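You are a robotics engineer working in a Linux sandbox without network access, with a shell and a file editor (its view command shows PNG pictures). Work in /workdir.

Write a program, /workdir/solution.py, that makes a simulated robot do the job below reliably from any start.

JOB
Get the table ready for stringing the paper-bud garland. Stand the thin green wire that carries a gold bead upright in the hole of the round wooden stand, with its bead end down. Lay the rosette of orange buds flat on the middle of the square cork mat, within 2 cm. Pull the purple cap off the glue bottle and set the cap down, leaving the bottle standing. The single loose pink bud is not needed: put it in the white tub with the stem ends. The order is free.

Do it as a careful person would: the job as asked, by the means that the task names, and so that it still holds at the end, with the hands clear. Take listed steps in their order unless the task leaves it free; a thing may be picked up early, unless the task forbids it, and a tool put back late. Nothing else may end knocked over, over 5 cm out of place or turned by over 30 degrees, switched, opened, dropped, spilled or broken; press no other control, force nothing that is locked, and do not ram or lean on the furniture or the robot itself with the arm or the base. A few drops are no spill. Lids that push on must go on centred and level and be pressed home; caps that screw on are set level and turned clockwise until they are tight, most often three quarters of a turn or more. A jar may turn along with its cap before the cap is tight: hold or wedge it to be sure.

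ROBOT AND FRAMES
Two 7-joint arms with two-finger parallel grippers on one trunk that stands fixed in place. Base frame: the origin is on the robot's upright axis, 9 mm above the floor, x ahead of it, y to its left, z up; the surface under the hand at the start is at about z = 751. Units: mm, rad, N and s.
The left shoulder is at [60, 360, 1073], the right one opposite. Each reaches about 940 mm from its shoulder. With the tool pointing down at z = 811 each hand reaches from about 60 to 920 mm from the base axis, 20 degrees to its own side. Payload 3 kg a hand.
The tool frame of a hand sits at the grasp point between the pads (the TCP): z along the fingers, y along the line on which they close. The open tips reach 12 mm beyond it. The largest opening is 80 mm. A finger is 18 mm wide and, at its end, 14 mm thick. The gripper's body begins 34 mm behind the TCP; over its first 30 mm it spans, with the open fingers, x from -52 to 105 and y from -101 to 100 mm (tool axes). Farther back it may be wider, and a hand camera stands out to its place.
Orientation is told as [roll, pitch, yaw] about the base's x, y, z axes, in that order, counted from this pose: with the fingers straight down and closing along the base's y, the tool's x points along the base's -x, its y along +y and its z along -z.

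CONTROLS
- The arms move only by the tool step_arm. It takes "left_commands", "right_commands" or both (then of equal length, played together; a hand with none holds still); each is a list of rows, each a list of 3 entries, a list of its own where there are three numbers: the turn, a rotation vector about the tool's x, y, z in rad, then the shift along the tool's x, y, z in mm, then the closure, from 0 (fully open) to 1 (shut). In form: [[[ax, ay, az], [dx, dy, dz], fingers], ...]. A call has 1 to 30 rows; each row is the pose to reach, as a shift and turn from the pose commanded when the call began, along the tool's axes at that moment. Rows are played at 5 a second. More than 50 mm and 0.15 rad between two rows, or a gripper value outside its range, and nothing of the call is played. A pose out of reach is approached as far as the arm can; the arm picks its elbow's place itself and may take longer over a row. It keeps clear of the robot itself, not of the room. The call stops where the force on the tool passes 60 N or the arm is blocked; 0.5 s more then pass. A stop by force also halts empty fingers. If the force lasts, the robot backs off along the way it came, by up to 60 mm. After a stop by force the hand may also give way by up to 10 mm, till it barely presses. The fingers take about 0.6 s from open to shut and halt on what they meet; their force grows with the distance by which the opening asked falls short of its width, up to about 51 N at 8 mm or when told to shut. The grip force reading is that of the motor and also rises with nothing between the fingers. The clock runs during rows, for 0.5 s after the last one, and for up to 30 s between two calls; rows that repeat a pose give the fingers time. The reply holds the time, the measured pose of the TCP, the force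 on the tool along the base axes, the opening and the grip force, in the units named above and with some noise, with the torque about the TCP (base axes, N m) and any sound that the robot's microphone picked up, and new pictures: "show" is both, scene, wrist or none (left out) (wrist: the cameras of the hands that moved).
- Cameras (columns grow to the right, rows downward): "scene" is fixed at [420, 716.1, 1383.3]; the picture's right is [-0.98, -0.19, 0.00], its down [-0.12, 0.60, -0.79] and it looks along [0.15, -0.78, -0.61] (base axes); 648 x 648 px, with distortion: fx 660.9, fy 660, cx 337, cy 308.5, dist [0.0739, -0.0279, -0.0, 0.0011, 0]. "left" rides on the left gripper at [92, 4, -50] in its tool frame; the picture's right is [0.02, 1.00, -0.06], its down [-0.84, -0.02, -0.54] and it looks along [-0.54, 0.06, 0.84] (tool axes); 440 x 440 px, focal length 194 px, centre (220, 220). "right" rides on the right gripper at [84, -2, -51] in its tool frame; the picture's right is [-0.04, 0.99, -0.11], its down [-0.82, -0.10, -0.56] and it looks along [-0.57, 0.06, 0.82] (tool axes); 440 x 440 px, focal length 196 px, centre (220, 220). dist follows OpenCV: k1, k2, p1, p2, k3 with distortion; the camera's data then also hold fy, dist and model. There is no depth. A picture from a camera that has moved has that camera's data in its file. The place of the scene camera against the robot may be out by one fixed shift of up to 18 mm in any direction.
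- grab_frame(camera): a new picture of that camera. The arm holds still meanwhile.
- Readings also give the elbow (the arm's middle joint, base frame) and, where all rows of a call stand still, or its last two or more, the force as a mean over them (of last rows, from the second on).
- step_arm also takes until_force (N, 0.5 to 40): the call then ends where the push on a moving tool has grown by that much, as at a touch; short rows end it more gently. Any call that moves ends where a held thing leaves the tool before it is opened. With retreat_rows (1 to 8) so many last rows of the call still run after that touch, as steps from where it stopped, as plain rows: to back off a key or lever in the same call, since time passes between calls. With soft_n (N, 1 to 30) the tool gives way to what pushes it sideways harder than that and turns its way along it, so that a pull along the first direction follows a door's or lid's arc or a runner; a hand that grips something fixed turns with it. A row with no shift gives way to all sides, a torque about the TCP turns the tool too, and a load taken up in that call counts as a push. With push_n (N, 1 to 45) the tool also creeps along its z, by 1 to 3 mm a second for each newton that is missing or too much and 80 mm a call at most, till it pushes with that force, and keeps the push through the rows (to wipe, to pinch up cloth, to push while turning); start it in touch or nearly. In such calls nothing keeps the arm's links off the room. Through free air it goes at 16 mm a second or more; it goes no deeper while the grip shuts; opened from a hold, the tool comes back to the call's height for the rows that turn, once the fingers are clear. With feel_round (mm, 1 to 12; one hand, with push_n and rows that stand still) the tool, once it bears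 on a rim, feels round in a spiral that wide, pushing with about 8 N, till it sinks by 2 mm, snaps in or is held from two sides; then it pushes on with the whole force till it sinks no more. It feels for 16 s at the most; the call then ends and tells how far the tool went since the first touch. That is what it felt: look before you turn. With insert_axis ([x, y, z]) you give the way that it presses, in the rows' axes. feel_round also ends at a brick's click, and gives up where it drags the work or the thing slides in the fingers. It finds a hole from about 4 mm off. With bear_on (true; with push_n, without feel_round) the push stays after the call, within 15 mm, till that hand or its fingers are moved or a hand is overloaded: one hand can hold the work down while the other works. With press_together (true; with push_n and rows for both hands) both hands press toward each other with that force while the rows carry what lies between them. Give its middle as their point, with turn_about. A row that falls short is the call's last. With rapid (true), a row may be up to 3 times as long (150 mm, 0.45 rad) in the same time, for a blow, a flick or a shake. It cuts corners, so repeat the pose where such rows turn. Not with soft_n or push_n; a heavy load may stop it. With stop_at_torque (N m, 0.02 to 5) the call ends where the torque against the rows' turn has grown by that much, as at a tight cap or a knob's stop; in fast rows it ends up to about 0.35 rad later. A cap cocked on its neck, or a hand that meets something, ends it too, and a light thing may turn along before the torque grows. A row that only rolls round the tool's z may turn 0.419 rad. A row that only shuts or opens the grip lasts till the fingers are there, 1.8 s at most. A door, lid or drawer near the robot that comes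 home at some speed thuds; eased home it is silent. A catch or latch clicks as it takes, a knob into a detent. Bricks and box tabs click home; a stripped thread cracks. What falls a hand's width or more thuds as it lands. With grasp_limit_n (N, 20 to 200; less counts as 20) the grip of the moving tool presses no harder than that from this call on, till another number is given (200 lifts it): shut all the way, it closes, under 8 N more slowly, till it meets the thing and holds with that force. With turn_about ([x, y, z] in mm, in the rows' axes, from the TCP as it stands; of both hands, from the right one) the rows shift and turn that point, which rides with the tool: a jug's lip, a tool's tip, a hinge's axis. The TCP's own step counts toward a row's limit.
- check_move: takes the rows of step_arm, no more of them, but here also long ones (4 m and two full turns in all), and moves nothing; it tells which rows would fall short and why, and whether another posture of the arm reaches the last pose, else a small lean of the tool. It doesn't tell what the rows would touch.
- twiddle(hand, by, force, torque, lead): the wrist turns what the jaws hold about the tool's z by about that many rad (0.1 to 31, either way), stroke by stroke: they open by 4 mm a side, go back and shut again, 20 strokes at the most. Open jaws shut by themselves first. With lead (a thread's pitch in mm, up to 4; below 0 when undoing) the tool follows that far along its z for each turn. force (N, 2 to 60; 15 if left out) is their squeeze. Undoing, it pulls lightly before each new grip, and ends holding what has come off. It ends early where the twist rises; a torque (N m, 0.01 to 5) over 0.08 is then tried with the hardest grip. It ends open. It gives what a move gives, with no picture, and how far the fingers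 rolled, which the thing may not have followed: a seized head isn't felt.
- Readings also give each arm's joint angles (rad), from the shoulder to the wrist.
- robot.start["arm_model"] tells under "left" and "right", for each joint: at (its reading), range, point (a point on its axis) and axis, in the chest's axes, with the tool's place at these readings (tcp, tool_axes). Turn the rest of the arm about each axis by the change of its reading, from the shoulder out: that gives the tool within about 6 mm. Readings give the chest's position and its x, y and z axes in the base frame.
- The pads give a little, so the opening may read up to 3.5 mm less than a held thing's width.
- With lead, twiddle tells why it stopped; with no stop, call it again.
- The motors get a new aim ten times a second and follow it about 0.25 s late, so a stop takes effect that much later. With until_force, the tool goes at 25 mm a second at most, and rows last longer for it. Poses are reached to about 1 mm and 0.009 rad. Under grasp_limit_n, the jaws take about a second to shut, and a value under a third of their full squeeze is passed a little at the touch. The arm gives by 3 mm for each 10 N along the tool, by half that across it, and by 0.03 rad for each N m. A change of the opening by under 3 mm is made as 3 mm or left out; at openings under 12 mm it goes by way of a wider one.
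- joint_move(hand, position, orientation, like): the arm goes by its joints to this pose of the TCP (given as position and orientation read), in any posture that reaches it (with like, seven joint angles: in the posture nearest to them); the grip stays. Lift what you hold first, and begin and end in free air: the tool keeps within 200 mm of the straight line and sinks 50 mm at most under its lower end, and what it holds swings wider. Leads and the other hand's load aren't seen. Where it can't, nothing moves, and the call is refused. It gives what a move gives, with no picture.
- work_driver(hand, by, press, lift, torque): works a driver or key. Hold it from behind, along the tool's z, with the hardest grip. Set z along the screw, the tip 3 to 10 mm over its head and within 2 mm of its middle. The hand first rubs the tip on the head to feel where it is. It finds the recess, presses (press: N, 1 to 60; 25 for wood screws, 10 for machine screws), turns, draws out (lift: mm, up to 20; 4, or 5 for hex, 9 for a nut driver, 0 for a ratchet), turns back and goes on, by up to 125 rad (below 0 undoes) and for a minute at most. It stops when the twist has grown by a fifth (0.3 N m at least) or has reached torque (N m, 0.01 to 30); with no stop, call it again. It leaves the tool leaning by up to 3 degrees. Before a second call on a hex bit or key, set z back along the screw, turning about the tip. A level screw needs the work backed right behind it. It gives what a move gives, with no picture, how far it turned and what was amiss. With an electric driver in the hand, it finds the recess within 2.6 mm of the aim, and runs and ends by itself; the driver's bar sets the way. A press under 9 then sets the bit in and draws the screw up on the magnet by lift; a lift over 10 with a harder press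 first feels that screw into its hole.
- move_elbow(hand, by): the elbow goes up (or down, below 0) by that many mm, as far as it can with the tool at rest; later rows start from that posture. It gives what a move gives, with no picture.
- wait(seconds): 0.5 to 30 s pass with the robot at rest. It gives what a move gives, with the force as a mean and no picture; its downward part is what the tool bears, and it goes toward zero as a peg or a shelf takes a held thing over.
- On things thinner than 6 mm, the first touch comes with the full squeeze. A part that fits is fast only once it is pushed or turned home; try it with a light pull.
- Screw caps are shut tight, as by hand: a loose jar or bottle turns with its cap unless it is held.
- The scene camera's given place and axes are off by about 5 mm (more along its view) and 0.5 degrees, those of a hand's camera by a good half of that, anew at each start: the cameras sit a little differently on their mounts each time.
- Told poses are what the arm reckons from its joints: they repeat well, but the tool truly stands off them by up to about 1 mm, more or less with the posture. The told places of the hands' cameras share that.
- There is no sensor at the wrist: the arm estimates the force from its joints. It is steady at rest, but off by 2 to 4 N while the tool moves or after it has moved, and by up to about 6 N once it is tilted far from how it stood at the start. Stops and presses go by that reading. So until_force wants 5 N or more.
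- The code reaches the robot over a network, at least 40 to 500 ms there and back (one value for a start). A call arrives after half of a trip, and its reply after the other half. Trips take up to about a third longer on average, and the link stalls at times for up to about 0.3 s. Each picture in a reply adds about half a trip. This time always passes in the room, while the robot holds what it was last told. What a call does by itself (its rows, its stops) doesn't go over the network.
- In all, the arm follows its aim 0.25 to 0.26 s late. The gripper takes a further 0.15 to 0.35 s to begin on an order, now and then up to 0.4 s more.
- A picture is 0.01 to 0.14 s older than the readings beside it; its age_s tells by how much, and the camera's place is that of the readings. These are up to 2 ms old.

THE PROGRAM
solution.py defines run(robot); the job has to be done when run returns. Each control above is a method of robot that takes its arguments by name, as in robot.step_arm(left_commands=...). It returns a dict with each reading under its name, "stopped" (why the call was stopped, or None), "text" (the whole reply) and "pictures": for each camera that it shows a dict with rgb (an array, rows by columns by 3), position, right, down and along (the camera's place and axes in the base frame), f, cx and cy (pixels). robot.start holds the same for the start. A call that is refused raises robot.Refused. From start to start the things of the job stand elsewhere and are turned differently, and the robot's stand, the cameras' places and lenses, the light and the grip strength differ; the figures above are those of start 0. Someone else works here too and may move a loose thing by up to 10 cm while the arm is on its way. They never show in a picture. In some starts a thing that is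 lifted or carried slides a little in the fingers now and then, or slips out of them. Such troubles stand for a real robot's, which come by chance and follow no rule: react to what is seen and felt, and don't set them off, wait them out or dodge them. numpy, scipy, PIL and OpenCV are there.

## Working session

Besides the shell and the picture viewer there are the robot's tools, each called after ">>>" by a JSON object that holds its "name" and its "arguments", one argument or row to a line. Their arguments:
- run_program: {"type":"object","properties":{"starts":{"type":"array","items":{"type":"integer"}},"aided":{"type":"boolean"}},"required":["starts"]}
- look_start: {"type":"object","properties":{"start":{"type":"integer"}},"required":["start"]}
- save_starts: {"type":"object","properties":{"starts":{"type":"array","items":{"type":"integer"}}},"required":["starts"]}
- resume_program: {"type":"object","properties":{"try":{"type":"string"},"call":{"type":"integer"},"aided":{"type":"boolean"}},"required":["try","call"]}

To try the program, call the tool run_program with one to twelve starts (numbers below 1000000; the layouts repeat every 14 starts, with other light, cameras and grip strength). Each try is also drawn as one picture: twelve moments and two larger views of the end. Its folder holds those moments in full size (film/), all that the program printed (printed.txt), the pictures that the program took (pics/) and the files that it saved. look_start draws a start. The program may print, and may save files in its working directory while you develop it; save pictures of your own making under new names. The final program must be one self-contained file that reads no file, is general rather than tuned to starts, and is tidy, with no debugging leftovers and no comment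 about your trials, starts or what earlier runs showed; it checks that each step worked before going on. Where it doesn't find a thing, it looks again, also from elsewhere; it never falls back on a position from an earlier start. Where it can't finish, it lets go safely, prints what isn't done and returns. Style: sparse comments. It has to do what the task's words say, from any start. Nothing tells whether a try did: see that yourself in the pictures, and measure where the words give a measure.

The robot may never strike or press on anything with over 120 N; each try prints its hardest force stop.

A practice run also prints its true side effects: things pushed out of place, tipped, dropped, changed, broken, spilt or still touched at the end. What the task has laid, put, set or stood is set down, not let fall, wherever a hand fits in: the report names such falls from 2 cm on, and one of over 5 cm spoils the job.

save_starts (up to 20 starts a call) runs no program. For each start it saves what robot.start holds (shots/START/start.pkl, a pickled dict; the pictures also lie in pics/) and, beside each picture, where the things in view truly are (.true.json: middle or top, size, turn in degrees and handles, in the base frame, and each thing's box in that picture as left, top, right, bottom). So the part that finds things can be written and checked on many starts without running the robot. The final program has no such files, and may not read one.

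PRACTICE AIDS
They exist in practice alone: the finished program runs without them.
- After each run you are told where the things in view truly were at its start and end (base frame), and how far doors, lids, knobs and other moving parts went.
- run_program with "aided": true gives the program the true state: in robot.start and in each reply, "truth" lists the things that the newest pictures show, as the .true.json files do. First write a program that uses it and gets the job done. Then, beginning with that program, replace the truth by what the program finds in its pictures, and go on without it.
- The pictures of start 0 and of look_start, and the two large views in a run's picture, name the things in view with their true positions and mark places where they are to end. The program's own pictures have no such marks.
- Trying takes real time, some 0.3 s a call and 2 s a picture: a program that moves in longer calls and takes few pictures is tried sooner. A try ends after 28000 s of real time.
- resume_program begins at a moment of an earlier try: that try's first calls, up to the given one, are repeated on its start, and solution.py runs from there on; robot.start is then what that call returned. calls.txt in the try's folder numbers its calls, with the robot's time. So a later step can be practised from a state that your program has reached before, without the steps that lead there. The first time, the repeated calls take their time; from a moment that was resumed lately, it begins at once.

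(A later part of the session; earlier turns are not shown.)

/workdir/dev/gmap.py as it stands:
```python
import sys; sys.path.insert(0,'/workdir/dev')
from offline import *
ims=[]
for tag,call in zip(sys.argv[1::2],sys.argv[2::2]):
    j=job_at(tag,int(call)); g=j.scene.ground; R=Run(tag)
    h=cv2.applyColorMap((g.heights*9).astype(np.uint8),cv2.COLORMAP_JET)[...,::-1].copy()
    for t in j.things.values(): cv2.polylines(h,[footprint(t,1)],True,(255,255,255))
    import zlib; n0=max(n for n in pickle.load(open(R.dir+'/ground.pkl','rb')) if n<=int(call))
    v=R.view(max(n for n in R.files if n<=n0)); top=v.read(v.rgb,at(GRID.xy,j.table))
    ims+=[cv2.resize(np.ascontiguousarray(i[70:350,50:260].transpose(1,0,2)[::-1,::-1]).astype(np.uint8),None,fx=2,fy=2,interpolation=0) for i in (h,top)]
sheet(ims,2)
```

```bash
cd /workdir && cat dev/src/d_arm.py dev/src/e_plan.py
```

```text
# ---------------------------------------------------------------- the arms

@dataclass
class Pose:
    """One pose of a tool, or an array of them."""
    position: np.ndarray
    axes: np.ndarray

    def __getitem__(self, index):
        return Pose(self.position[index], self.axes[index])

    def moved(self, shift):
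        return Pose(self.position + shift, self.axes)

    def raised(self, by):
        return self.moved(by * UP)

    def backed(self, by):
        return self.moved(-by * self.axes[..., 2])

    def turned(self, rotation, about):
        return Pose(about + rotation @ (self.position - about), rotation @ self.axes)

    def place(self, points):
        return self.position[..., None, :] + points @ np.swapaxes(self.axes, -1, -2)

    def local(self, points):
        return (points - self.position) @ self.axes

    def rotation_to(self, other):
        """Rotation vectors in this pose's own axes."""
        return Rotation.from_matrix(np.swapaxes(self.axes, -1, -2) @ other.axes).as_rotvec()


def tool(position, yaw=0., lean=0., spin=0.):
    """The fingers point down, leaning toward the yaw; without spin the camera is on the lower side."""
    return Pose(np.array(position, float), turn('z', yaw) @ turn('y', -lean) @ FINGERS_DOWN @ turn('z', spin))


def stack(poses):
    poses = [stack(pose) if isinstance(pose, (list, tuple)) else pose for pose in poses]
    return Pose(np.array([pose.position for pose in poses]), np.array([pose.axes for pose in poses]))


def box(*spans):
    ticks = [np.linspace(low, high, int(np.ceil((high - low) / 23)) + 1) for low, high in spans]
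    return np.stack(np.meshgrid(*ticks), -1).reshape(-1, 3)


def finger_points(opening):
    finger = box((-9, 9), (opening / 2, opening / 2 + 14), (-34, 12))
    return np.vstack([finger, finger * [1, -1, 1]])


HAND_POINTS = np.vstack([box((-23, 23), (-101, 101), (-100, -36)), box((-32, 32), (-40, 40), (-105, -85)),
                         box((-52, -52), (-16, 16), (-74, -44)), box((62, 62), (-62, 62), (-145, -125)),
                         box((78, 98), (-18, 18), (-90, -47)), box((112, 112), (-18, 18), (-90, -58)),
                         box((45, 70), (-12, 12), (-115, -85))])
BALL = np.vstack([-UP, UP, *[at(circles(np.cos(a), 8)[0], np.sin(a)) for a in (-.8, 0, .8)]])
# Balls that make up the forearm: toward the elbow, to the inner side, radius.
FOREARM = np.array([[0, 78, 60], [0, 40, 60], [0, 0, 56], [70, 92, 40], [120, 85, 40], [180, 50, 54], [230, 0, 62]])
HOME_JOINTS, STRETCHED = np.array([0, .3, 0, 2, 0, 1, 0]), .55
SEEDS = np.array([[0, .5, 0, 2, roll, .8, spin] for roll in (-1.5, 0, 1.5) for spin in (-2.6, -.8, 1)])


def filled(postures, step):
    return np.vstack([np.linspace(a, b, int(norm(a - b) / step) + 2) for a, b in zip(postures, postures[1:])])


class Chain:
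    """The kinematics of one arm, for many postures at a time."""

    def __init__(self, model, chest):
        self.rest = np.array(model['at'])
        self.low, self.high = np.array(model['range']).T
        self.points = chest.place(np.array(model['point']))
        self.hinges = unit(np.array(model['axis']) @ chest.axes.T)
        axes = Rotation.from_matrix(chest.axes @ np.array(model['tool_axes']).T).as_matrix()
        self.tool = Pose(chest.place(np.array([model['tcp']]))[0], axes)
        self.shoulder = self.points[0]

    def forward(self, joints):
        """The tool's poses, and a point and the direction of each joint's axis."""
        rotation, shift = np.tile(np.eye(3), (len(joints), 1, 1)), np.zeros((len(joints), 3))
        points, hinges = [], []
        for point, hinge, angle in zip(self.points, self.hinges, (joints - self.rest).T[..., None, None]):
            points.append(rotation @ point + shift)
            hinges.append(rotation @ hinge)
            cross = np.cross(np.eye(3), hinge)
            rotation = rotation @ (np.eye(3) + np.sin(angle) * cross + (1 - np.cos(angle)) * cross @ cross)
            shift = points[-1] - rotation @ point
        pose = Pose(rotation @ self.tool.position + shift, rotation @ self.tool.axes)
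        return pose, np.stack(points, 1), np.stack(hinges, 1)

    def inverse(self, goal, joints, steps=50):
        """Damped least squares, elbow up and off the joint limits: the postures and whether they get there."""
        for left in range(steps, -1, -1):
            pose, points, hinges = self.forward(joints)
            twist = Rotation.from_matrix(goal.axes @ np.swapaxes(pose.axes, 1, 2)).as_rotvec()
            error = np.c_[(goal.position - pose.position) / 300, twist]
            if not left:
                return joints, norm(error) < .004
            lever = np.concatenate([np.cross(hinges, pose.position[:, None] - points) / 300, hinges], 2)
            jacobian = np.swapaxes(lever, 1, 2)
            solver = lever @ np.linalg.inv(jacobian @ lever + (.02 if left > 15 else .002) * np.eye(6))
            pull = .6 * (np.maximum(self.low + .35 - joints, 0) - np.maximum(joints - self.high + .35, 0))
            pull[:, 2] -= .15 * joints[:, 2]
            pull *= left > 10
            step = (solver @ (error[..., None] - jacobian @ pull[..., None]))[..., 0] + pull
            step /= np.maximum(1, abs(step).max(1, keepdims=True) / .35)
            joints = np.clip(joints + step, self.low + .03, self.high - .03)

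    def solve(self, goal, seed):
        joints, reached = self.inverse(stack([goal]), seed[None])
        if not reached[0]:
            raise Trouble('a pose is out of reach')
        return joints[0]

    def room(self, joints):
        return np.minimum(joints - self.low, self.high - joints)

    def strain(self, joints):
        """What speaks against a posture: joints near their limits, a singular wrist, a stretched or low elbow."""
        cramped = (ramp(self.room(joints), .45, .03) ** 2).sum(-1)
        singular = ramp(np.hypot(np.cos(joints[..., 4]), joints[..., 5] + .12), .5, .1)
        return 30 * cramped + 60 * singular + 8 * joints[..., 2] ** 2 + 10 * ramp(joints[..., 3], 1., .4)

    def link_points(self, joints):
        """Points on the wrist and on the forearm, with room for the arm's own choice of its elbow."""
        pose, points, hinges = self.forward(joints)
        along = hinges[:, 4] * np.sign(self.hinges[4] @ (self.points[3] - self.points[5]))
        inward = hinges[:, 5] * -np.sign(self.shoulder[1])
        forearm = points[:, 5, None] + FOREARM[:, :1] * along[:, None] + FOREARM[:, 1:2] * inward[:, None]
        knuckle = (forearm[:, :1] - pose.position[:, None]) @ pose.axes
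        swung = np.concatenate([pose.place(knuckle @ turn('z', angle)) for angle in (-30, 30)], 1)
        balls = (pose.place(np.outer((-135, -180, -225, -250), UP))[:, :, None] + 52 * BALL,
                 forearm[:, :, None] + FOREARM[:, 2, None, None] * BALL, swung[:, :, None] + FOREARM[0, 2] * BALL)
        return np.concatenate(balls, 1).reshape(len(joints), -1, 3)


class Link:
    """The robot, with its latest readings."""

    def __init__(self, robot):
        self.robot, self.readings = robot, robot.start

    def call(self, control, **arguments):
        try:
            self.readings = control(**arguments)
        except self.robot.Refused as refusal:
            raise Refusal(f'a move was refused: {refusal}') from None
        return self.readings['stopped']

    def play(self, rows, **options):
        return self.call(self.robot.step_arm, **{arm.side + '_commands': r for arm, r in rows.items()}, **options)


class Arm:
    def __init__(self, link, side):
        self.link, self.side = link, side
        self.outward = 1 if side == 'left' else -1
        chest = Pose(np.array(link.readings['chest position']), np.array(link.readings['chest axes']).T)
        self.chain = Chain(link.readings['arm_model'][side], chest)
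        self.opening = 80.
        self.load = self.parked_neighbour = None
        self.missed = []

    def reading(self, name):
        return np.array(self.link.readings[f'{self.side}_{name}'], float)

    @property
    def pose(self):
        axes = Rotation.from_euler('xyz', self.reading('orientation')).as_matrix() @ FINGERS_DOWN
        return Pose(self.reading('position'), axes)

    @property
    def joints(self):
        return self.reading('joint angles')

    @property
    def gap(self):
        return float(self.reading('finger_gap'))

    def outline(self):
        return np.vstack([self.pose.place(HAND_POINTS), self.chain.link_points(self.joints[None])[0]])

    def stands_like(self, joints):
        return abs(self.joints - joints).max() < .4

    def reaches(self, pose):
        joints, reached = self.chain.inverse(stack([pose]), self.joints[None])
        return reached[0] and joints[0, 3] > STRETCHED

    def row(self, rotation=(0., 0., 0.), shift=(0., 0., 0.), opening=None):
        return [[*map(float, rotation)], [*map(float, shift)], 1 - (opening or self.opening) / 80]

    def line(self, goal, pace, count=1):
        rotation, shift = self.pose.rotation_to(goal), self.pose.local(goal.position)
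        count = int(np.ceil(max(count, norm(shift) / pace, norm(rotation) / .13)))
        return [self.row(rotation * k / count, shift * k / count) for k in range(1, count + 1)]

    def heed(self, stopped):
        if stopped:
            kind = Touch if 'as much as was asked' in stopped else Slip if 'left the tool' in stopped else Trouble
            if kind is Trouble:
                self.missed.append(self.pose)
            raise kind(f'the {self.side} hand {stopped.split(";")[0]}')

    def play(self, rows, **options):
        self.heed(self.link.play({self: rows}, **options))

    def move(self, goal, pace=40, **options):
        """Goes straight to the pose, the slower the more its joints have to turn."""
        bend = abs(self.chain.inverse(stack([goal]), self.joints[None], 10)[0] - self.joints).max()
        while len(rows := self.line(goal, pace, min(1 + bend / .08, 20))) > 29:
            before = self.pose.position
            self.play(rows[:29], **options)
            if norm(self.pose.position - before) < pace:
                self.miss(goal)
        self.play(rows + rows[-1:], **options)
        if norm(self.pose.position - goal.position) > 2.5:
            self.play(self.line(goal, pace)[:30], **options)
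        if norm(self.pose.position - goal.position) > 6 or norm(self.pose.rotation_to(goal)) > .06:
            self.miss(goal)

    def miss(self, goal):
        self.missed.append(goal)
        raise Trouble(f'the {self.side} hand fell short of a pose')

    def rise(self, height):
        """Goes up to that height, or as near it as the arm reaches."""
        poses = (self.pose.raised(by) for by in np.arange(height - self.pose.position[2], 10, -20))
        if pose := next(filter(self.reaches, poses), None):
            self.move(pose)

    def settle(self, goal):
        """Goes to the pose as exactly as the arm can; it makes no move at all for a very small step."""
        self.move(goal.raised(2), 10)
        for height in (0, 2, 0):
            if norm((self.pose.position - goal.position)[:2]) > .4:
                self.move(goal.raised(height), 10)

    def swing(self, joints):
        """Turns the joints straight to the posture."""
        goal = self.chain.forward(joints[None])[0][0]
        angles = Rotation.from_matrix(goal.axes @ FINGERS_DOWN).as_euler('xyz')
        try:
            self.heed(self.link.call(self.link.robot.joint_move, hand=self.side, position=goal.position.tolist(),
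                                     orientation=angles.tolist(), like=joints.tolist()))
        except Refusal:
            path = self.chain.forward(filled([self.joints, joints], .04)[1:])[0]
            for part in np.array_split(np.arange(len(path.position)), len(path.position) // 25 + 1):
                self.play([self.row(self.pose.rotation_to(path[k]), self.pose.local(path[k].position)) for k in part])
        if norm(self.pose.position - goal.position) > 25:
            self.miss(goal)

    def nudge(self, shift, pace=10):
        """Shifts the tool and leaves its turn as it is."""
        count = max(1, int(np.ceil(norm(shift) / pace)))
        rows = [self.row(shift=shift @ self.pose.axes * k / count) for k in range(1, count + 1)]
        self.play(rows + rows[-1:])

    def feel(self, shift, force=5, pace=1):
        """Shifts the tool slowly; tells whether it met something."""
        count = min(30, int(np.ceil(norm(shift) / pace)))
        rows = [self.row(shift=shift @ self.pose.axes * k / count) for k in range(1, count + 1)]
        try:
            self.play(rows, until_force=force)
        except Touch:
            return True
        return False

    def open(self, opening=80., gently=False):
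        self.opening, self.load = opening, None
        self.link.play({self: [self.row(opening=min(self.gap + 6, opening))] * 3 * gently + [self.row()] * 2})
        if self.gap < opening - 6:
            self.link.play({self: [self.row()] * 3})

    def shut(self, force, opening=0.):
        self.opening = opening
        self.play([self.row()] * 4, grasp_limit_n=force)
        return self.gap

    def pinch(self, opening):
        """Closes on a soft thing, whose giving way may be taken for a slip; lets go if the jaws close much too far."""
        before, self.opening = self.opening, opening
        self.link.play({self: [self.row()] * 4})
        if self.gap < opening - 4.5:
            self.open(before)
            raise Slip('the jaws closed too far')
        if self.gap < opening - 1.5:
            self.opening = self.gap


# ---------------------------------------------------------------- what is in the way

LEVELS = np.array([0, 7, 14, 24, 36, 70, 110, 160, 220, 290])
SCRAP_HEIGHT, CLUTTER_HEIGHT, TALL = 4, 27, 36
SLIM = ('bud', 'wire', 'cap')


def footprint(thing, margin):
    points = KINDS[thing.kind].outline @ turn('z', thing.yaw)[:2, :2].T + thing.xy
    points = (points[:, None] + circles(margin, 12)).reshape(-1, 2)
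    return cv2.convexHull(np.rint(GRID.cells(points)).astype(np.int32))


class Ground:
    """The clutter besides the known things. Where a picture shows the cloth, the air in front of it is empty."""

    def __init__(self, views, table, things):
        self.empty = np.array([np.max([view.read(view.blue, at(GRID.xy, table + level)) for view in views], 0) > .5
                               for level in LEVELS])
        cloth = max(blobs(cv2.erode(self.empty[0].astype(np.uint8), disc(1))), key=len, default=None)
        if cloth is None:
            raise Trouble('the table is not to be seen')
        top = cv2.fillConvexPoly(np.zeros(GRID.xy.shape[:2], np.uint8), cv2.convexHull(cloth.astype(np.int32)), 1)
        self.inset = cv2.distanceTransform(top, cv2.DIST_L2, 5) * GRID.step
        patches = ndimage.label(~self.empty[0])[0]
        self.empty |= np.isin(patches, patches[top == 0]) & (self.inset < 45) & (norm(GRID.xy) < 600)
        heights = np.where(self.empty.any(0), LEVELS[self.empty.argmax(0)], CLUTTER_HEIGHT)
        self.heights = heights.clip(0, CLUTTER_HEIGHT).astype(np.uint8)
        for thing in things:
            if thing.kind not in SLIM:
                cv2.fillConvexPoly(self.heights, footprint(thing, 14), 0)
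        bulky = cv2.morphologyEx(self.heights, cv2.MORPH_OPEN, disc(5))
        for thing in things:
            cv2.fillConvexPoly(self.heights, footprint(thing, 14), 0)
        self.heights = np.maximum(self.heights, bulky)
        half_width = cv2.distanceTransform(np.sign(self.heights), cv2.DIST_L2, 5) * GRID.step
        for columns, rows in map(np.transpose, blobs(self.heights > 0)):
            points = at(GRID.xy[rows, columns], table)
            pale = sum(view.read(view.pale - .75 * view.solid, points).sum() for view in views) > 0
            if np.median(self.heights[rows, columns]) <= 14 or pale and half_width[rows, columns].max() < 19:
                self.heights[rows, columns] = SCRAP_HEIGHT


class Obstacles:
    """A height map of the clutter and of some of the known things."""

    def __init__(self, ground, table, things, clutter_height=CLUTTER_HEIGHT):
        self.table, self.empty = table, ground.empty
        heights = ground.heights.clip(0, clutter_height)
        for thing in sorted(things, key=lambda thing: KINDS[thing.kind].height):
            kind = KINDS[thing.kind]
            cv2.fillConvexPoly(heights, footprint(thing, kind.margin), int(kind.height + thing.base))
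        self.room = cv2.distanceTransform((heights == 0).astype(np.uint8), cv2.DIST_L2, 5) * GRID.step
        self.room = np.minimum(self.room, ground.inset - 30)
        self.near = cv2.dilate(heights, disc(2)).astype(float)
        self.wide = cv2.dilate(heights, disc(7)).astype(float)

    def body_hazard(self, points):
        """A cost for each set of points; infinite where they would strike something."""
        z = points[..., 2] - self.table
        level = np.searchsorted(LEVELS, z).clip(0, len(LEVELS) - 1)
        unseen = (z > TALL) & (z < LEVELS[-1]) & ~GRID.read(self.empty, points, level)
        cost = 60 * (z < GRID.read(self.wide, points) + 12).mean(-1) + 6 * unseen.mean(-1)
        return np.where((z < GRID.read(self.near, points) + 4).any(-1), np.inf, cost)

    def tip_hazard(self, points):
        """The same for fingers and what they hold, which may come down to the table and close to low things."""
        z = points[..., 2] - self.table
        near, wide = GRID.read(self.near, points), GRID.read(self.wide, points)
        scraping = (near > 0) & (z < near)
        cost = 10 * scraping.any(-1) + 100 * scraping.mean(-1) + 6 * ((wide > 0) & (z < wide)).mean(-1)
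        return np.where((scraping & (near > TALL)).any(-1) | (z < -8).any(-1), np.inf, cost)

    def hand_hazard(self, poses, tips):
        return self.body_hazard(poses.place(HAND_POINTS)) + self.tip_hazard(poses.place(tips))

    def highest(self, start, end, radius):
        """The height of what lies along a straight way of that half width."""
        way = np.linspace(start, end, int(norm(end - start) / 6) + 2)
        return GRID.read(self.near, way[:, None, None] + circles((0, radius / 2, radius), 16)).max()


@dataclass
class Leg:
    """One arm's part in each of a number of options: the poses to go through, first to last."""
    arm: Arm
    routes: list
    obstacles: Obstacles
    opening: float
    least_bend: float = .8

    def rate(self, poses):
        """The cost and the postures for each of these routes."""
        chain, (count, length) = self.arm.chain, poses.position.shape[:2]
        index = np.repeat(np.arange(count), len(SEEDS))
        joints, reached = chain.inverse(poses[index, -1], np.tile(SEEDS, (count, 1)))
        cost, postures = np.where(reached, 0., np.inf), np.repeat(joints[:, None], length, 1)
        for k in reversed(range(length)):
            live = np.flatnonzero(np.isfinite(cost))
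            if not len(live):
                break
            later = postures[live, min(k + 1, length - 1)]
            joints, reached = chain.inverse(poses[index[live], k], later, 22)
            postures[live, k] = joints
            jump = abs(joints - later).max(1)
            reached &= joints[:, 3] > self.least_bend
            cost[live] += np.where(reached & (jump < 1.2), chain.strain(joints) / length + 8 * jump ** 2, np.inf)
            links = chain.link_points(joints)
            cost[live] += self.obstacles.body_hazard(links)
            body = np.concatenate([links[:, ::5], poses[index[live], k].raised(40).place(HAND_POINTS[::3])], 1)
            room = self.arm.parked_neighbour.query(body, distance_upper_bound=120)[0].min(1)
            cost[live] += np.where(room > 35, 20 * ramp(room, 120, 35), np.inf)
        cost += .7 * abs(postures[:, 0] - self.arm.joints).sum(1)
        cost += 60 * ramp(chain.room(postures).min((1, 2)), .14, .03)
        best = cost.reshape(count, -1).argmin(1) + np.arange(count) * len(SEEDS)
        return cost[best], postures[best]


@dataclass
class Plan:
    cost: float
    option: int
    legs: tuple
    postures: list

    @property
    def arm(self):
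        return self.legs[0].arm

    @property
    def start(self):
        return self.postures[0][0]

    @property
    def route(self):
        return self.legs[0].routes[self.option]


def choose(costs, *legs):
    """The cheapest option that all the arms can go through, or None."""
    costs = np.array(costs, float)
    if not len(costs):
        return None
    poses = [stack(leg.routes) for leg in legs]
    for leg, pose in zip(legs, poses):
        costs += leg.obstacles.hand_hazard(pose, finger_points(leg.opening)).sum(1)
        for missed in leg.arm.missed:
            alike = ramp((pose.axes * missed.axes).sum((2, 3)), 2, 3)
            costs += 40 * (alike * ramp(norm(pose.position - missed.position), 100, 0)).max(1)
        for back, reach in ((0, 941), (207, 815)):
            costs[(norm(pose.backed(back).position - leg.arm.chain.shoulder) > reach).any(1)] = np.inf
    order = [k for k in np.argsort(costs) if np.isfinite(costs[k])][:240]
    best = None
    for first in range(0, len(order), 20):
        batch = order[first:first + 20]
        if best and best.cost < costs[batch[0]] + 12:
            break
        rated = [leg.rate(pose[batch]) for leg, pose in zip(legs, poses)]
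        totals = costs[batch] + sum(cost for cost, _ in rated)
        k = totals.argmin()
        if totals[k] < (best.cost if best else np.inf):
            best = Plan(totals[k], batch[k], legs, [postures[k] for _, postures in rated])
    return best


def cheapest(plans):
    return min(filter(None, plans), key=lambda plan: plan.cost, default=None)


def thinned(chain, stops, slack):
    """As few of the postures as keep the tool that near to its way."""
    def strays(part):
        ways = (chain.forward(filled(postures, .015))[0].position for postures in (part, [part[0], part[-1]]))
        offsets = distance_matrix(*ways)
        return max(offsets.min(0).max(), offsets.min(1).max()) > slack

    kept = [0]
    while (first := kept[-1]) < len(stops) - 1:
        lasts = range(len(stops) - 1, first + 1, -1)
        kept.append(next((last for last in lasts if not strays(stops[first:last + 1])), first + 1))
    return [stops[k] for k in kept]


def way_round(arm, goal, obstacles, tips, other, floor):
    """The postures of a clear way to the goal, as low as may be but not under the floor's height, or None.

    The tool turns as it would if the joints went straight to their goals, which keeps them off their limits.
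    Straight over both ends the air is taken to be free.
    """
    def clear(stops):
        joints = filled(stops, .025)
        path = chain.forward(joints)[0]
        astray = [norm((path.position - end.position)[:, :2]) + 100 * norm(end.rotation_to(path)) for end in ends]
        checked = np.minimum(*astray) > 12
        if not checked.any():
            return True
        body = np.concatenate([path[checked].place(HAND_POINTS), chain.link_points(joints[checked])], 1)
        ahead = path[checked].place(tips)
        return (np.isfinite(obstacles.body_hazard(body)).all() and (obstacles.tip_hazard(ahead) < 10).all()
                and ahead[..., 2].min() > min(obstacles.table + 10, ends.place(tips)[..., 2].min())
                and neighbour.query(body[:, ::3], distance_upper_bound=20)[0].min() > 20)

    chain, neighbour = arm.chain, cKDTree(other.outline())
    direct = np.linspace(arm.joints, goal, 12)
    swept = chain.forward(direct)[0]
    ends = swept[[0, -1]]
    for places in (np.linspace(*ends.position, len(direct)), swept.position):
        raised = direct
        for height in obstacles.table + floor + np.array([0, 30, 60, 90, 120, 160, 220, 300]):
            higher, reached = chain.inverse(Pose(at(places, places[:, 2].clip(height)), swept.axes), raised, 10)
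            raised = np.where(reached[:, None], higher, raised)
            if clear(stops := [direct[0], *raised, goal]):
                fewer = (thinned(chain, stops, slack) for slack in (8 + floor / 14, 7))
                return next(filter(clear, fewer), stops)[1:]
    return None
```

```bash
cd /workdir && cat dev/src/a_base.py dev/src/f_scene.py
```

```text
"""Gets the table ready for stringing the paper-bud garland.

Units are mm, N and degrees (joint angles: rad); places are in the base frame unless said otherwise.
"""
from collections import Counter
from contextlib import suppress
from dataclasses import dataclass, field, replace
from itertools import product

import cv2
import numpy as np
from scipy import ndimage
from scipy.optimize import least_squares
from scipy.spatial import cKDTree, distance_matrix
from scipy.spatial.transform import Rotation

UP = np.array([0., 0., 1.])
FINGERS_DOWN = np.diag([-1., 1., -1.])
ROUGH_TABLE_HEIGHT = 755.
MOUNT_SPREAD = np.array([3, 3, 3, .005, .005, .005])

# Nominal shapes; a profile lists (radius, height).
MAT_SIDE, MAT_TOP = 100, 6
STAND_RADIUS, STAND_TOP = 35, 28
TUB_SIZE, TUB_TOP, TUB_FLOOR = (102, 145), 32, 3
ROSETTE_RADIUS, ROSETTE_TOP = 26.5, 8
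BUD_RADIUS = 3.5
WIRE_LENGTH, WIRE_WIDTH, WIRE_STUB, WIRE_SLOPE = 140, 1.33, 26, .046
BEAD_RADIUS, BEAD_LENGTH = 6, 9
BOTTLE_RADIUS, BOTTLE_TOP = 19.5, 128
BODY_PROFILE = ((17, 0), (19.5, 4), (19.5, 72), (17, 81), (11, 88))
COLLAR_PROFILE = ((10.5, 89), (10.5, 99), (6.5, 103))
CAP_PROFILE = ((6, 104), (4.2, 128))
CAP_LENGTH, CAP_RADIUS = 24, 5.5


class Trouble(Exception):
    """A step did not work out."""


class Refusal(Trouble):
    """The robot would not make a move."""


class Touch(Trouble):
    """A hand met something."""


class Slip(Trouble):
    """A held thing seems to have left the fingers."""


def norm(v):
    return np.linalg.norm(v, axis=-1)


def unit(v):
    return v / np.maximum(norm(v), 1e-9)[..., None]


def ramp(x, low, high):
    return np.clip((x - low) / (high - low), 0, 1)


def turn(axis, degrees):
    return Rotation.from_euler(axis, degrees, degrees=True).as_matrix()


def heading(degrees):
    a = np.radians(degrees)
    return np.stack([np.cos(a), np.sin(a)], -1)


def bearing(v):
    return np.degrees(np.arctan2(v[..., 1], v[..., 0]))


def at(xy, z):
    xy = np.asarray(xy, float)[..., :2]
    return np.concatenate([xy, np.broadcast_to(z, xy.shape[:-1])[..., None]], -1)


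def circles(radii, count=32):
    return np.multiply.outer(np.atleast_1d(radii), heading(np.arange(count) * 360 / count))


def square(half, count):
    return np.stack(np.meshgrid(*[np.linspace(-half, half, count)] * 2), -1).reshape(-1, 2)


def lathe(profile):
    return np.vstack([at(circles(radius)[0], height) for radius, height in profile])


def slab(size, height, corner=0.):
    corners = np.array([[1, 1], [1, -1], [-1, 1], [-1, -1]]) * (np.array(size) / 2 - corner)
    return at((corners[:, None] + circles(corner, 16)).reshape(-1, 2), height)


def disc(radius):
    size = 2 * int(round(radius)) + 1
    return cv2.getStructuringElement(cv2.MORPH_ELLIPSE, (size, size))


def blobs(mask, least=1):
    """The (column, row) pixels of each connected patch."""
    count, labels, stats, _ = cv2.connectedComponentsWithStats(mask.astype(np.uint8))
    for k in range(1, count):
        x, y, w, h, area = stats[k]
        if area >= least:
            yield np.argwhere(labels[y:y + h, x:x + w] == k)[:, ::-1] + [x, y]


def sample(image, pixels):
    """Interpolated values at (column, row) places, zero outside the image."""
    pixels = np.asarray(pixels, np.float32)
    flat = pixels.reshape(-1, 2)
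    padded = np.pad(flat, ((0, -len(flat) % 256), (0, 0))).reshape(-1, 256, 2)
    values = cv2.remap(image.astype(np.float32, copy=False), padded, None, cv2.INTER_LINEAR)
    return values.reshape(-1, *image.shape[2:])[:len(flat)].reshape(*pixels.shape[:-1], *image.shape[2:])


class Grid:
    """Square cells over all the ground that the arms can get to."""

    def __init__(self, step):
        self.step, self.corner = step, np.array([60., -800.])
        self.xy = self.corner + step * np.stack(np.meshgrid(np.arange(1160 // step), np.arange(1700 // step)), -1)

    def cells(self, xy):
        return (xy[..., :2] - self.corner) / self.step

    def read(self, image, xy, *layer):
        cells = np.rint(self.cells(xy)).astype(int).clip(0, np.array(self.xy.shape[1::-1]) - 1)
        return image[(*layer, cells[..., 1], cells[..., 0])]


GRID = Grid(4)


# ---------------------------------------------------------------- keeping track of the table

# Where the left hand looks from: x, y, height over the table, yaw, lean. The right hand mirrors it.
NEAR, FAR = (520, 190, 270, 0, -20), (720, 170, 350, 0, -5)
OUTWARD, INWARD = (600, 210, 250, 70, -15), (600, 180, 250, -85, -10)
CLOSE_IN, OUTER, FAR_INWARD = (400, 170, 230, 0, -20), (560, 400, 260, 0, -10), (740, 170, 340, -50, -5)
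PARKED = (390, 500, 320, 0, 0)


class Scene:
    """The height of the table and the places of the things, as the hands' cameras show them."""

    def __init__(self, link, arms):
        self.link, self.arms = link, arms
        self.table, self.felt = ROUGH_TABLE_HEIGHT, False
        self.mounts = {arm.side: np.zeros(6) for arm in arms}
        self.marks, self.things, self.ground = [], {}, None
        self.seen, self.placed = set(), set()
        self.sought = ['mat', 'tub', 'stand', 'bottle', 'rosette', 'bud', 'wire']

    def station(self, arm, x, y, height, yaw, lean):
        return tool((x, y * arm.outward, self.table + height), yaw * arm.outward, lean)

    def look(self, arm):
        picture = self.link.robot.grab_frame(camera=arm.side)['pictures'][arm.side]
        return View(picture, arm.side, self.mounts[arm.side])

    def go_both(self, station):
        goals = {arm: self.station(arm, *station) for arm in self.arms}
        count = max(len(arm.line(goal, 45)) for arm, goal in goals.items())
        rows = {arm: arm.line(goal, 45, count) for arm, goal in goals.items()}
        stopped = self.link.play({arm: r + r[-1:] for arm, r in rows.items()})
        if stopped:
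            raise Trouble(f'the hands {stopped}')

    def survey(self, stations):
        """Looks over the whole table with both hands and leaves them parked."""
        views = []
        for station in stations:
            self.go_both(station)
            views += [self.look(arm) for arm in self.arms]
        self.go_both(PARKED)
        if not self.marks:
            self.marks = [(s.kind, s.view, s.view.project(at(s.xy, self.table + KINDS[kind].middle)))
                          for kind in self.sought if KINDS[kind].middle
                          for s in self.sightings(kind, views) if s.score > .75]
            self.calibrate()
            for view in views:
                view.remount(self.mounts[view.side])
        self.seen = {kind for kind in self.sought if self.locate(kind, views)}
        self.ground = Ground(views, self.table, [self.things[kind] for kind in self.seen])

    def calibrate(self):
        """Finds how the cameras sit on their brackets and the height of the table, from the things seen by both."""
        kinds = sorted({kind for kind, _, _ in self.marks})
        places = [np.median([view.on_plane(pixel, self.table + KINDS[k].middle)
                             for k, view, pixel in self.marks if k == kind], 0) for kind in kinds]

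        def misfit(guess):
            mounts, table = dict(zip(self.mounts, guess[:12].reshape(2, 6) * MOUNT_SPREAD)), guess[12]
            places = dict(zip(kinds, guess[13:].reshape(-1, 2)))
            for view in {view for _, view, _ in self.marks}:
                view.remount(mounts[view.side])
            errors = [view.project(at(places[kind], table + KINDS[kind].middle)) - pixel
                      for kind, view, pixel in self.marks]
            return np.r_[np.ravel(errors) / .4, guess[:12], (table - self.table) / (.2 if self.felt else 30)]

        best = least_squares(misfit, np.r_[np.zeros(12), self.table, np.ravel(places)], loss='soft_l1', f_scale=1.5).x
        self.mounts = dict(zip(self.mounts, best[:12].reshape(2, 6) * MOUNT_SPREAD))
        if not self.felt:
            self.table = best[12]

    def note_touch(self, height):
        if not self.felt or abs(height - self.table) < 3:
            first, self.table, self.felt = not self.felt, height, True
            if first:
                self.calibrate()

    def sightings(self, kind, views, within=np.inf):
        """The sightings, one from each picture, of the place that the pictures support best."""
        centre = self.things[kind].xy if kind in self.things else np.zeros(2)
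        found = [replace(s, view=view) for view in views for s in KINDS[kind].finder(view, self.table, self.things)
                 if s.score > .3 and norm(s.xy - centre) < within]
        found.sort(key=lambda s: s.score)
        groups = [list({s.view: s for s in found if s.agrees(lead)}.values()) for lead in found if lead.score > .45]
        return max(groups, key=lambda group: sum(s.score ** 3 for s in group), default=[])

    def is_at(self, kind, xy):
        return kind in self.things and norm(self.things[kind].xy - xy) < 25

    def locate(self, kind, views, within=np.inf):
        group = self.sightings(kind, views, within)
        strayed = group and kind in self.placed and not self.is_at(kind, group[0].xy)
        if not group or len(views) > 1 and sum(s.score for s in group) < (1.5 if strayed else .75):
            return None
        weights = [s.score ** 3 / s.view.pixel_size(at(s.xy, self.table)) ** 2 for s in group]
        best = group[np.argmax(weights)]
        self.things[kind] = replace(best, xy=np.average([s.xy for s in group], 0, weights))
        return self.things[kind]

    def check(self, kind, arm):
        """Finds the thing anew from where the hand is, and notices if the bottle has been moved."""
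        view = self.look(arm)
        if kind != 'bottle' and 'bottle' in self.things:
            for bottle in self.sightings('bottle', [view], 150):
                if bottle.score > .6 and norm(bottle.xy - self.things['bottle'].xy) > 12:
                    self.things['bottle'] = bottle
        return self.locate(kind, [view], 150)

    def obstacles(self, *ignored, wire_up=False):
        things = [thing for thing in self.things.values() if thing.kind not in ignored]
        if 'wire' in self.placed or wire_up and 'stand' in self.things:
            things.append(replace(self.things['stand'], kind='standing wire'))
        return Obstacles(self.ground, self.table, things, SCRAP_HEIGHT if 'clutter' in ignored else CLUTTER_HEIGHT)

    def free_spots(self, obstacles, radius, step=5):
        """Places on the cloth with that much room round them, and a cost for being cramped or hard to reach."""
        room = obstacles.room[::step, ::step]
        spots, room = GRID.xy[::step, ::step][room > radius], room[room > radius]
        reach = np.minimum(*(norm(spots - arm.chain.shoulder[:2]) for arm in self.arms))
        return spots, 16 * ramp(room, radius + 40, radius) + 50 * (ramp(reach, 420, 300) + ramp(reach, 700, 830))
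```

```bash
cd /workdir && ls runs | tail -15; ls runs/053_start152* | head; cat dev/tr.sh; cat dev/x_debug.py | head -120
```

```text
052_start144
052_start145
052_start146
053_start147
053_start148
053_start149
053_start150
053_start151
053_start152
053_start153
053_start154
053_start155
053_start156
053_start157
053_start158
calls.txt
film
film.png
ground.pkl
pics
printed.txt
solution.py
state.pkl
trace.txt
#!/bin/bash
# tr.sh tag from to : part of a trace
awk -F'[][ ]+' -v a=$2 -v b=$3 '$2>=a && $2<=b' /workdir/runs/$1*/trace.txt | sed -E 's/np.int64\(([0-9]+)\)/\1/; s/ +/ /g; s/; the commanded pose is now the measured one//; s/\{.until_force.: /{uf /; s/\{.grasp_limit_n.: /{gl /; s/grab_frame \{.camera.: /pic /; s/^\[ ?([0-9]+) [0-9]+\]/\1/' | grep -v "^[0-9]* pic" | sed -E "s/ q \[[^]]*\]/${Q}/" | cut -c1-${4:-170}
import time as _time, pickle as _pickle, traceback as _tb
np.set_printoptions(precision=1, suppress=True, linewidth=200)
_LOG=open('trace.txt','w',buffering=1); _N=[0]; _T0=_time.time(); _JOB=[]; _PICS={}
def _log(*a): print('[%3d %5.0f]'%(_N[0],_time.time()-_T0),*a,file=_LOG)
_print=print
def print(*a,**k):
    if 'file' in k: return _print(*a,**k)
    _log('PRINT',*a)
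    if str(a[0])[:1].isupper(): _print('[%d]'%_N[0],str(a[0])[:230],*a[1:])
_NAMES={'cork mat':'mat','white tub':'tub','wire stand':'stand','glue bottle':'bottle','dyed paper bud':'bud','garland wire':'wire','glue cap':'cap'}
class _Robot:
    def __init__(s,r): s.r=r; s.start=r.start; s.Refused=r.Refused; s.truth={}
    def note(s,rep):
        T=rep.get('truth') or []; T=T['things'] if isinstance(T,dict) else T
        for t in T:
            if t['name'] in _NAMES and 'centre' in t and 'size' in t:
                k=_NAMES[t['name']]; v=(t['centre'],t['yaw'],t['tilt'])
                if s.truth.get(k)!=v:
                    held=''
                    for a in (_JOB[0].arms if _JOB else []):
                        if a.load and a.load.kind==k and a.side+'_position' in rep:
                            P=Pose(np.array(rep[a.side+'_position']),Rotation.from_euler('xyz',rep[a.side+'_orientation']).as_matrix()@FINGERS_DOWN)
                            held='inhand %s'%P.local(np.array(v[0]))
                    _log('   truth',k,*v,held); s.truth[k]=v
    def __getattr__(s,name):
        def call(**k):
            _N[0]+=1
            try: rep=getattr(s.r,name)(**k)
            except s.Refused as e: _log('REFUSED',name,np.array(k.get('like',0)),str(e)[:300]); raise
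            if name=='step_arm':
                for h in('left','right'):
                    if h+'_commands' in k:
                        heard=[l for l in rep['text'].splitlines() if 'heard' in l]
                        _log(h[0],len(k[h+'_commands']),{a:b for a,b in k.items() if 'commands' not in a} or '',np.array(rep[h+'_position']),'gap',rep[h+'_finger_gap'],rep[h+'_grasp_force'],'F',np.array(rep[h+'_contact_force']),'q',np.array(rep[h+'_joint angles']),'TOUCH' if 'as much as was' in (rep['stopped'] or '') else (rep['stopped'] or ''),*heard)
            elif name=='joint_move':
                h=k['hand']; dq=abs(np.array(k['like'])-rep[h+'_joint angles']).max()
                _log(h[0],0,'JM' if dq<.4 else 'JM-OFF %s'%tuple([np.round(k['like'],1).tolist()]),'%.2f'%dq,np.array(rep[h+'_position']),'gap',rep[h+'_finger_gap'],rep[h+'_grasp_force'],'q',np.array(rep[h+'_joint angles']),rep['stopped'] or '')
            else:
                _log(name,k,rep.get('stopped') or '')
                if _JOB and name=='grab_frame': 
                    j=_JOB[0]; _PICS[_N[0]]=dict(placed=set(j.placed),mounts=dict(j.scene.mounts),table=j.table,things={a:replace(b,view=None).__dict__ for a,b in j.things.items()},readings={a:b for a,b in j.link.readings.items() if a not in('pictures','truth','text')},truth=dict(s.truth))
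            s.note(rep)
            if name!='step_arm' and _N[0] in _PICS: _PICS[_N[0]]['truth']=dict(s.truth)
            return rep
        return call
def _trace(cls,names,show=lambda r:''):
    for n in names:
        def wrap(f,n=n):
            def g(self,*a,**k):
                t=_time.time(); _a=[x.side if isinstance(x,Arm) else x for x in a if isinstance(x,(str,Arm))]
                if show is None: _log('>>',n,*_a)
                r=f(self,*a,**k)
                if show: _log('  <',n,*_a,show(r),'(%.1fs)'%(_time.time()-t))
                return r
            return g
        setattr(cls,n,wrap(getattr(cls,n)))
_trace(Job,['transfer','uncap','stand_wire','return_bottle','carry_bottle','recover','survey','pull_cap','fetch_cap','move_bottle_aside','draw_stand_nearer'],None)
_trace(Job,[n for n in dir(Job) if n.endswith('_plan')],lambda p:p and (p.arm.side,round(float(p.cost),1),p.option,p.start.round(1).tolist()))
_trace(Job,['touch_down','holds'],lambda r:r if r is None else round(float(r),1))
_trace(Scene,['locate'],lambda t:t and (t.xy.round(1).tolist(),round(float(t.yaw),1),t.base,round(float(t.score),2))+('lying',)*t.lying)
_GROUNDS={}; _gi=Ground.__init__
def _ground_init(self,*a):
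    import zlib
    _gi(self,*a); _GROUNDS[_N[0]]=zlib.compress(_pickle.dumps(self.__dict__),1)
Ground.__init__=_ground_init
_fh=find_hole
def find_hole(*a):
    r=_fh(*a); _log('  < hole',r); return r
def run(robot):
    r=_Robot(robot); r.note(robot.start); j=Job(r); _JOB.append(j)
    try: j.do()
    finally:
        _log('table',j.table,j.scene.mounts); _pickle.dump(_PICS,open('state.pkl','wb')); _pickle.dump(_GROUNDS,open('ground.pkl','wb'))
```

```bash
cd /workdir && dev/tr.sh 053_start154 345 385 170
```

```text
345 r 0 JM 0.00 [513.9 80.3 901.1] gap 32.4 0.2 
346 r 3 [513.7 80. 901.2] gap 32.4 0.1 F [0. 0.3 0.7] 
347 < locate wire ([514.0, 79.9], 16.0, 0, 1.0) (0.1s)
348 r 5 [513.7 78.8 813.5] gap 32.4 0.1 F [ 0.4 -0.8 -1. ] 
349 < locate wire ([514.9, 80.4], 16.0, 0, 1.0) (0.0s)
350 r 0 JM 0.01 [514.3 79.9 791. ] gap 32.4 0.2 
351 r 3 [514. 80. 775.1] gap 32.4 0.1 F [0.7 0.8 0.6] 
352 r 14 {uf 5} [513.8 80.2 766. ] gap 32.4 0.1 F [0.5 0.9 0.6] TOUCH
352 < touch_down right -0.1 (3.5s)
353 r 4 {gl 20} [513.8 80.1 766. ] gap 11.3 20.4 F [0.7 1.2 0.2] 
354 r 4 {gl 200} [513.8 80.1 766. ] gap 11.3 19.7 F [0.7 1.3 0.2] 
355 r 5 [513.6 79.8 812.9] gap 11.3 20.2 F [0.6 0.6 1.7] 
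355 truth wire [474.0, 68.0, 802.0] -74.0 93 inhand [42.1 -0.4 -7.5]
355 < holds right 1.0 (0.0s)
355 < threading_plan right ('right', 194.8, 17, [0.3, 1.0, 0.0, 1.3, 2.4, 0.4, 0.6]) (0.2s)
356 r 0 JM 0.00 [513.6 79.9 873.5] gap 11.3 20.2 
356 truth wire [474.0, 68.0, 863.0] -74.0 93 inhand [41.9 -0.5 -7.9]
357 r 0 JM 0.05 [698.5 -22.9 873.3] gap 11.3 20.0 
357 truth wire [679.0, 11.0, 890.0] -157.0 59 inhand [41.7 0.8 -8.1]
358 r 0 JM 0.13 [809.2 -81.4 871.3] gap 0.0 26.0 stopped (right hand): the held thing left the tool
358 truth wire [823.0, 15.0, 756.0] 179.0 93 inhand [-39.8 -75.2 124.6]
358 PRINT Could not stand the wire in its hole: the right hand stopped (right hand): the held thing left the tool.
358 >> recover
359 wait {'seconds': 1} 
359 < holds right 0.0 (0.0s)
360 r 5 [809.1 -81.9 871. ] gap 30.0 0.1 F [3.2 1.9 3. ] 
361 r 5 [ 780.2 -107.1 894.6] gap 30.0 0.1 F [3.6 2.2 2.3] 
361 >> survey
362 r 2 [ 780.2 -107.1 894.5] gap 80.0 0.1 F [3.6 2.2 2.4] 
363 r 0 JM 0.00 [ 780. -106.4 950.5] gap 80.0 0.1 
364 r 0 JM 0.04 [ 638.6 -249.5 958.9] gap 80.0 0.0 
365 r 0 JM 0.01 [ 496.7 -392.3 1023.1] gap 80.0 0.0 
366 r 0 JM 0.01 [ 390. -499.4 1071.3] gap 80.0 0.0 
367 l 9 [ 519.7 189.3 1021. ] gap 79.6 0.1 F [-0.8 -1.2 0.7] 
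367 r 9 [ 520.7 -190. 1021.6] gap 80.0 0.0 F [ 0.6 0.2 -0.5] 
370 l 6 [ 720. 171.9 1101.5] gap 79.6 0.0 F [ 0.8 -1. 0.7] 
370 r 6 [ 720.6 -170.7 1101.3] gap 80.0 0.1 F [ 0.1 1. -0.6] 
373 l 12 [ 390.5 500.2 1071.5] gap 79.6 0.1 F [ 0.5 -2.7 1.2] 
373 r 12 [ 389.2 -499.8 1071.2] gap 80.0 0.1 F [ 0.4 1.2 -1.1] 
373 < locate mat ([669.8, -24.7], 3.8, 0, 1.0) (0.2s)
373 < locate tub ([712.5, 152.0], 81.6, 0, 0.93) (0.7s)
373 < locate stand ([911.8, -92.4], 0.0, 0, 0.99) (0.3s)
373 < locate bottle ([562.5, -140.5], 0.0, 0, 0.75) (0.2s)
373 < locate rosette ([669.1, -26.0], -14.5, 6, 1.0) (0.1s)
373 < locate bud None (0.1s)
373 < locate wire ([821.9, -27.6], 269.5, 0, 1.0) (0.1s)
373 < locate cap ([499.4, -214.0], 0.0, 0, 1.0) (0.0s)
373 >> stand_wire
373 < taking_plan left None (0.0s)
373 < slant_plan left wire None (0.0s)
373 < threading_plan left wire None (0.0s)
373 < taking_plan right None (0.0s)
373 < slant_plan right wire None (0.0s)
373 < threading_plan right wire ('right', 196.2, 20, [0.2, 1.0, 0.0, 1.2, 1.7, 0.7, 1.0]) (0.2s)
373 < taking_plan left None (0.0s)
373 < slant_plan left wire bottle None (0.0s)
373 < threading_plan left wire bottle None (0.0s)
373 < taking_plan right None (0.0s)
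373 < slant_plan right wire bottle None (0.0s)
373 < threading_plan right wire bottle ('right', 196.2, 20, [0.2, 1.0, 0.0, 1.2, 1.7, 0.7, 1.0]) (0.2s)
373 PRINT Could not stand the wire in its hole: no hand can bring the wire to its place.
373 >> recover
374 wait {'seconds': 1} 
374 >> survey
375 l 9 [ 518.7 189.4 1022.7] gap 79.6 0.0 F [-1.3 -1.1 1.2] 
375 r 9 [ 521.3 -190.8 1022.8] gap 80.0 0.0 F [ 1. 0.9 -0.8] 
378 l 6 [ 720.8 170.2 1100.8] gap 79.6 0.1 F [-0.6 -1. 0.3] 
378 r 6 [ 719.7 -169.9 1101. ] gap 80.0 0.0 F [-0.6 0.2 0.2] 
381 l 12 [ 390.7 500.2 1070. ] gap 79.6 0.1 F [ 0.3 -1.5 1.1] 
381 r 12 [ 390. -499.3 1070.2] gap 80.0 0.1 F [ 0.2 0.5 -0.5] 
381 < locate mat ([669.9, -24.6], -3.1, 0, 1.0) (0.2s)
381 < locate tub ([712.7, 152.5], 81.9, 0, 0.95) (0.6s)
381 < locate stand ([911.8, -92.4], 0.0, 0, 0.99) (0.2s)
381 < locate bottle ([562.6, -140.5], 0.0, 0, 0.71) (0.2s)
381 < locate rosette ([669.1, -26.0], -14.5, 6, 1.0) (0.1s)
381 < locate bud None (0.1s)
381 < locate wire None (0.1s)
381 < locate cap ([499.3, -213.9], 0.0, 0, 0.98) (0.0s)
381 >> stand_wire
381 >> survey
382 l 11 [ 599.8 210.8 1000.3] gap 79.6 0.1 F [ 0.8 0.2 -0.4] 
382 r 11 [ 598.8 -209.8 999.9] gap 80.0 0.0 F [-0.6 2.6 0. ] 
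385 l 11 [ 719.9 169.4 1101.7] gap 79.6 0.0 F [-0.2 -1.4 1.4] 
385 r 11 [ 718.9 -170.4 1101.9] gap 80.0 0.1 F [ 0.7 0.7 -0.9] 
```

```bash
cd /workdir && python dev/gmap.py 053_start154 373; ls runs/053_start154*/film; dev/tr.sh 053_start154 382 520 170 | grep -E "locate wire|PRINT"
```

```text
00_0s.png
01_45s.png
02_70s.png
03_104s.png
04_149s.png
05_185s.png
06_258s.png
07_321s.png
08_441s.png
09_607s.png
10_675s.png
11_786s.png
394 < locate wire ([822.9, -27.0], 270.5, 0, 1.0) (0.1s)
394 PRINT Could not stand the wire in its hole: no hand can bring the wire to its place.
402 < locate wire ([822.1, -26.9], 269.5, 0, 1.0) (0.1s)
402 PRINT Could not stand the wire in its hole: no hand can bring the wire to its place.
411 < locate wire ([821.9, -27.3], 269.0, 0, 1.0) (0.1s)
411 PRINT Could not stand the wire in its hole: no hand can bring the wire to its place.
419 < locate wire ([822.8, -27.6], 270.0, 0, 0.93) (0.1s)
446 < locate wire ([822.9, -28.1], 270.0, 0, 0.78) (0.1s)
446 PRINT Not done: stand the wire in its hole.
```

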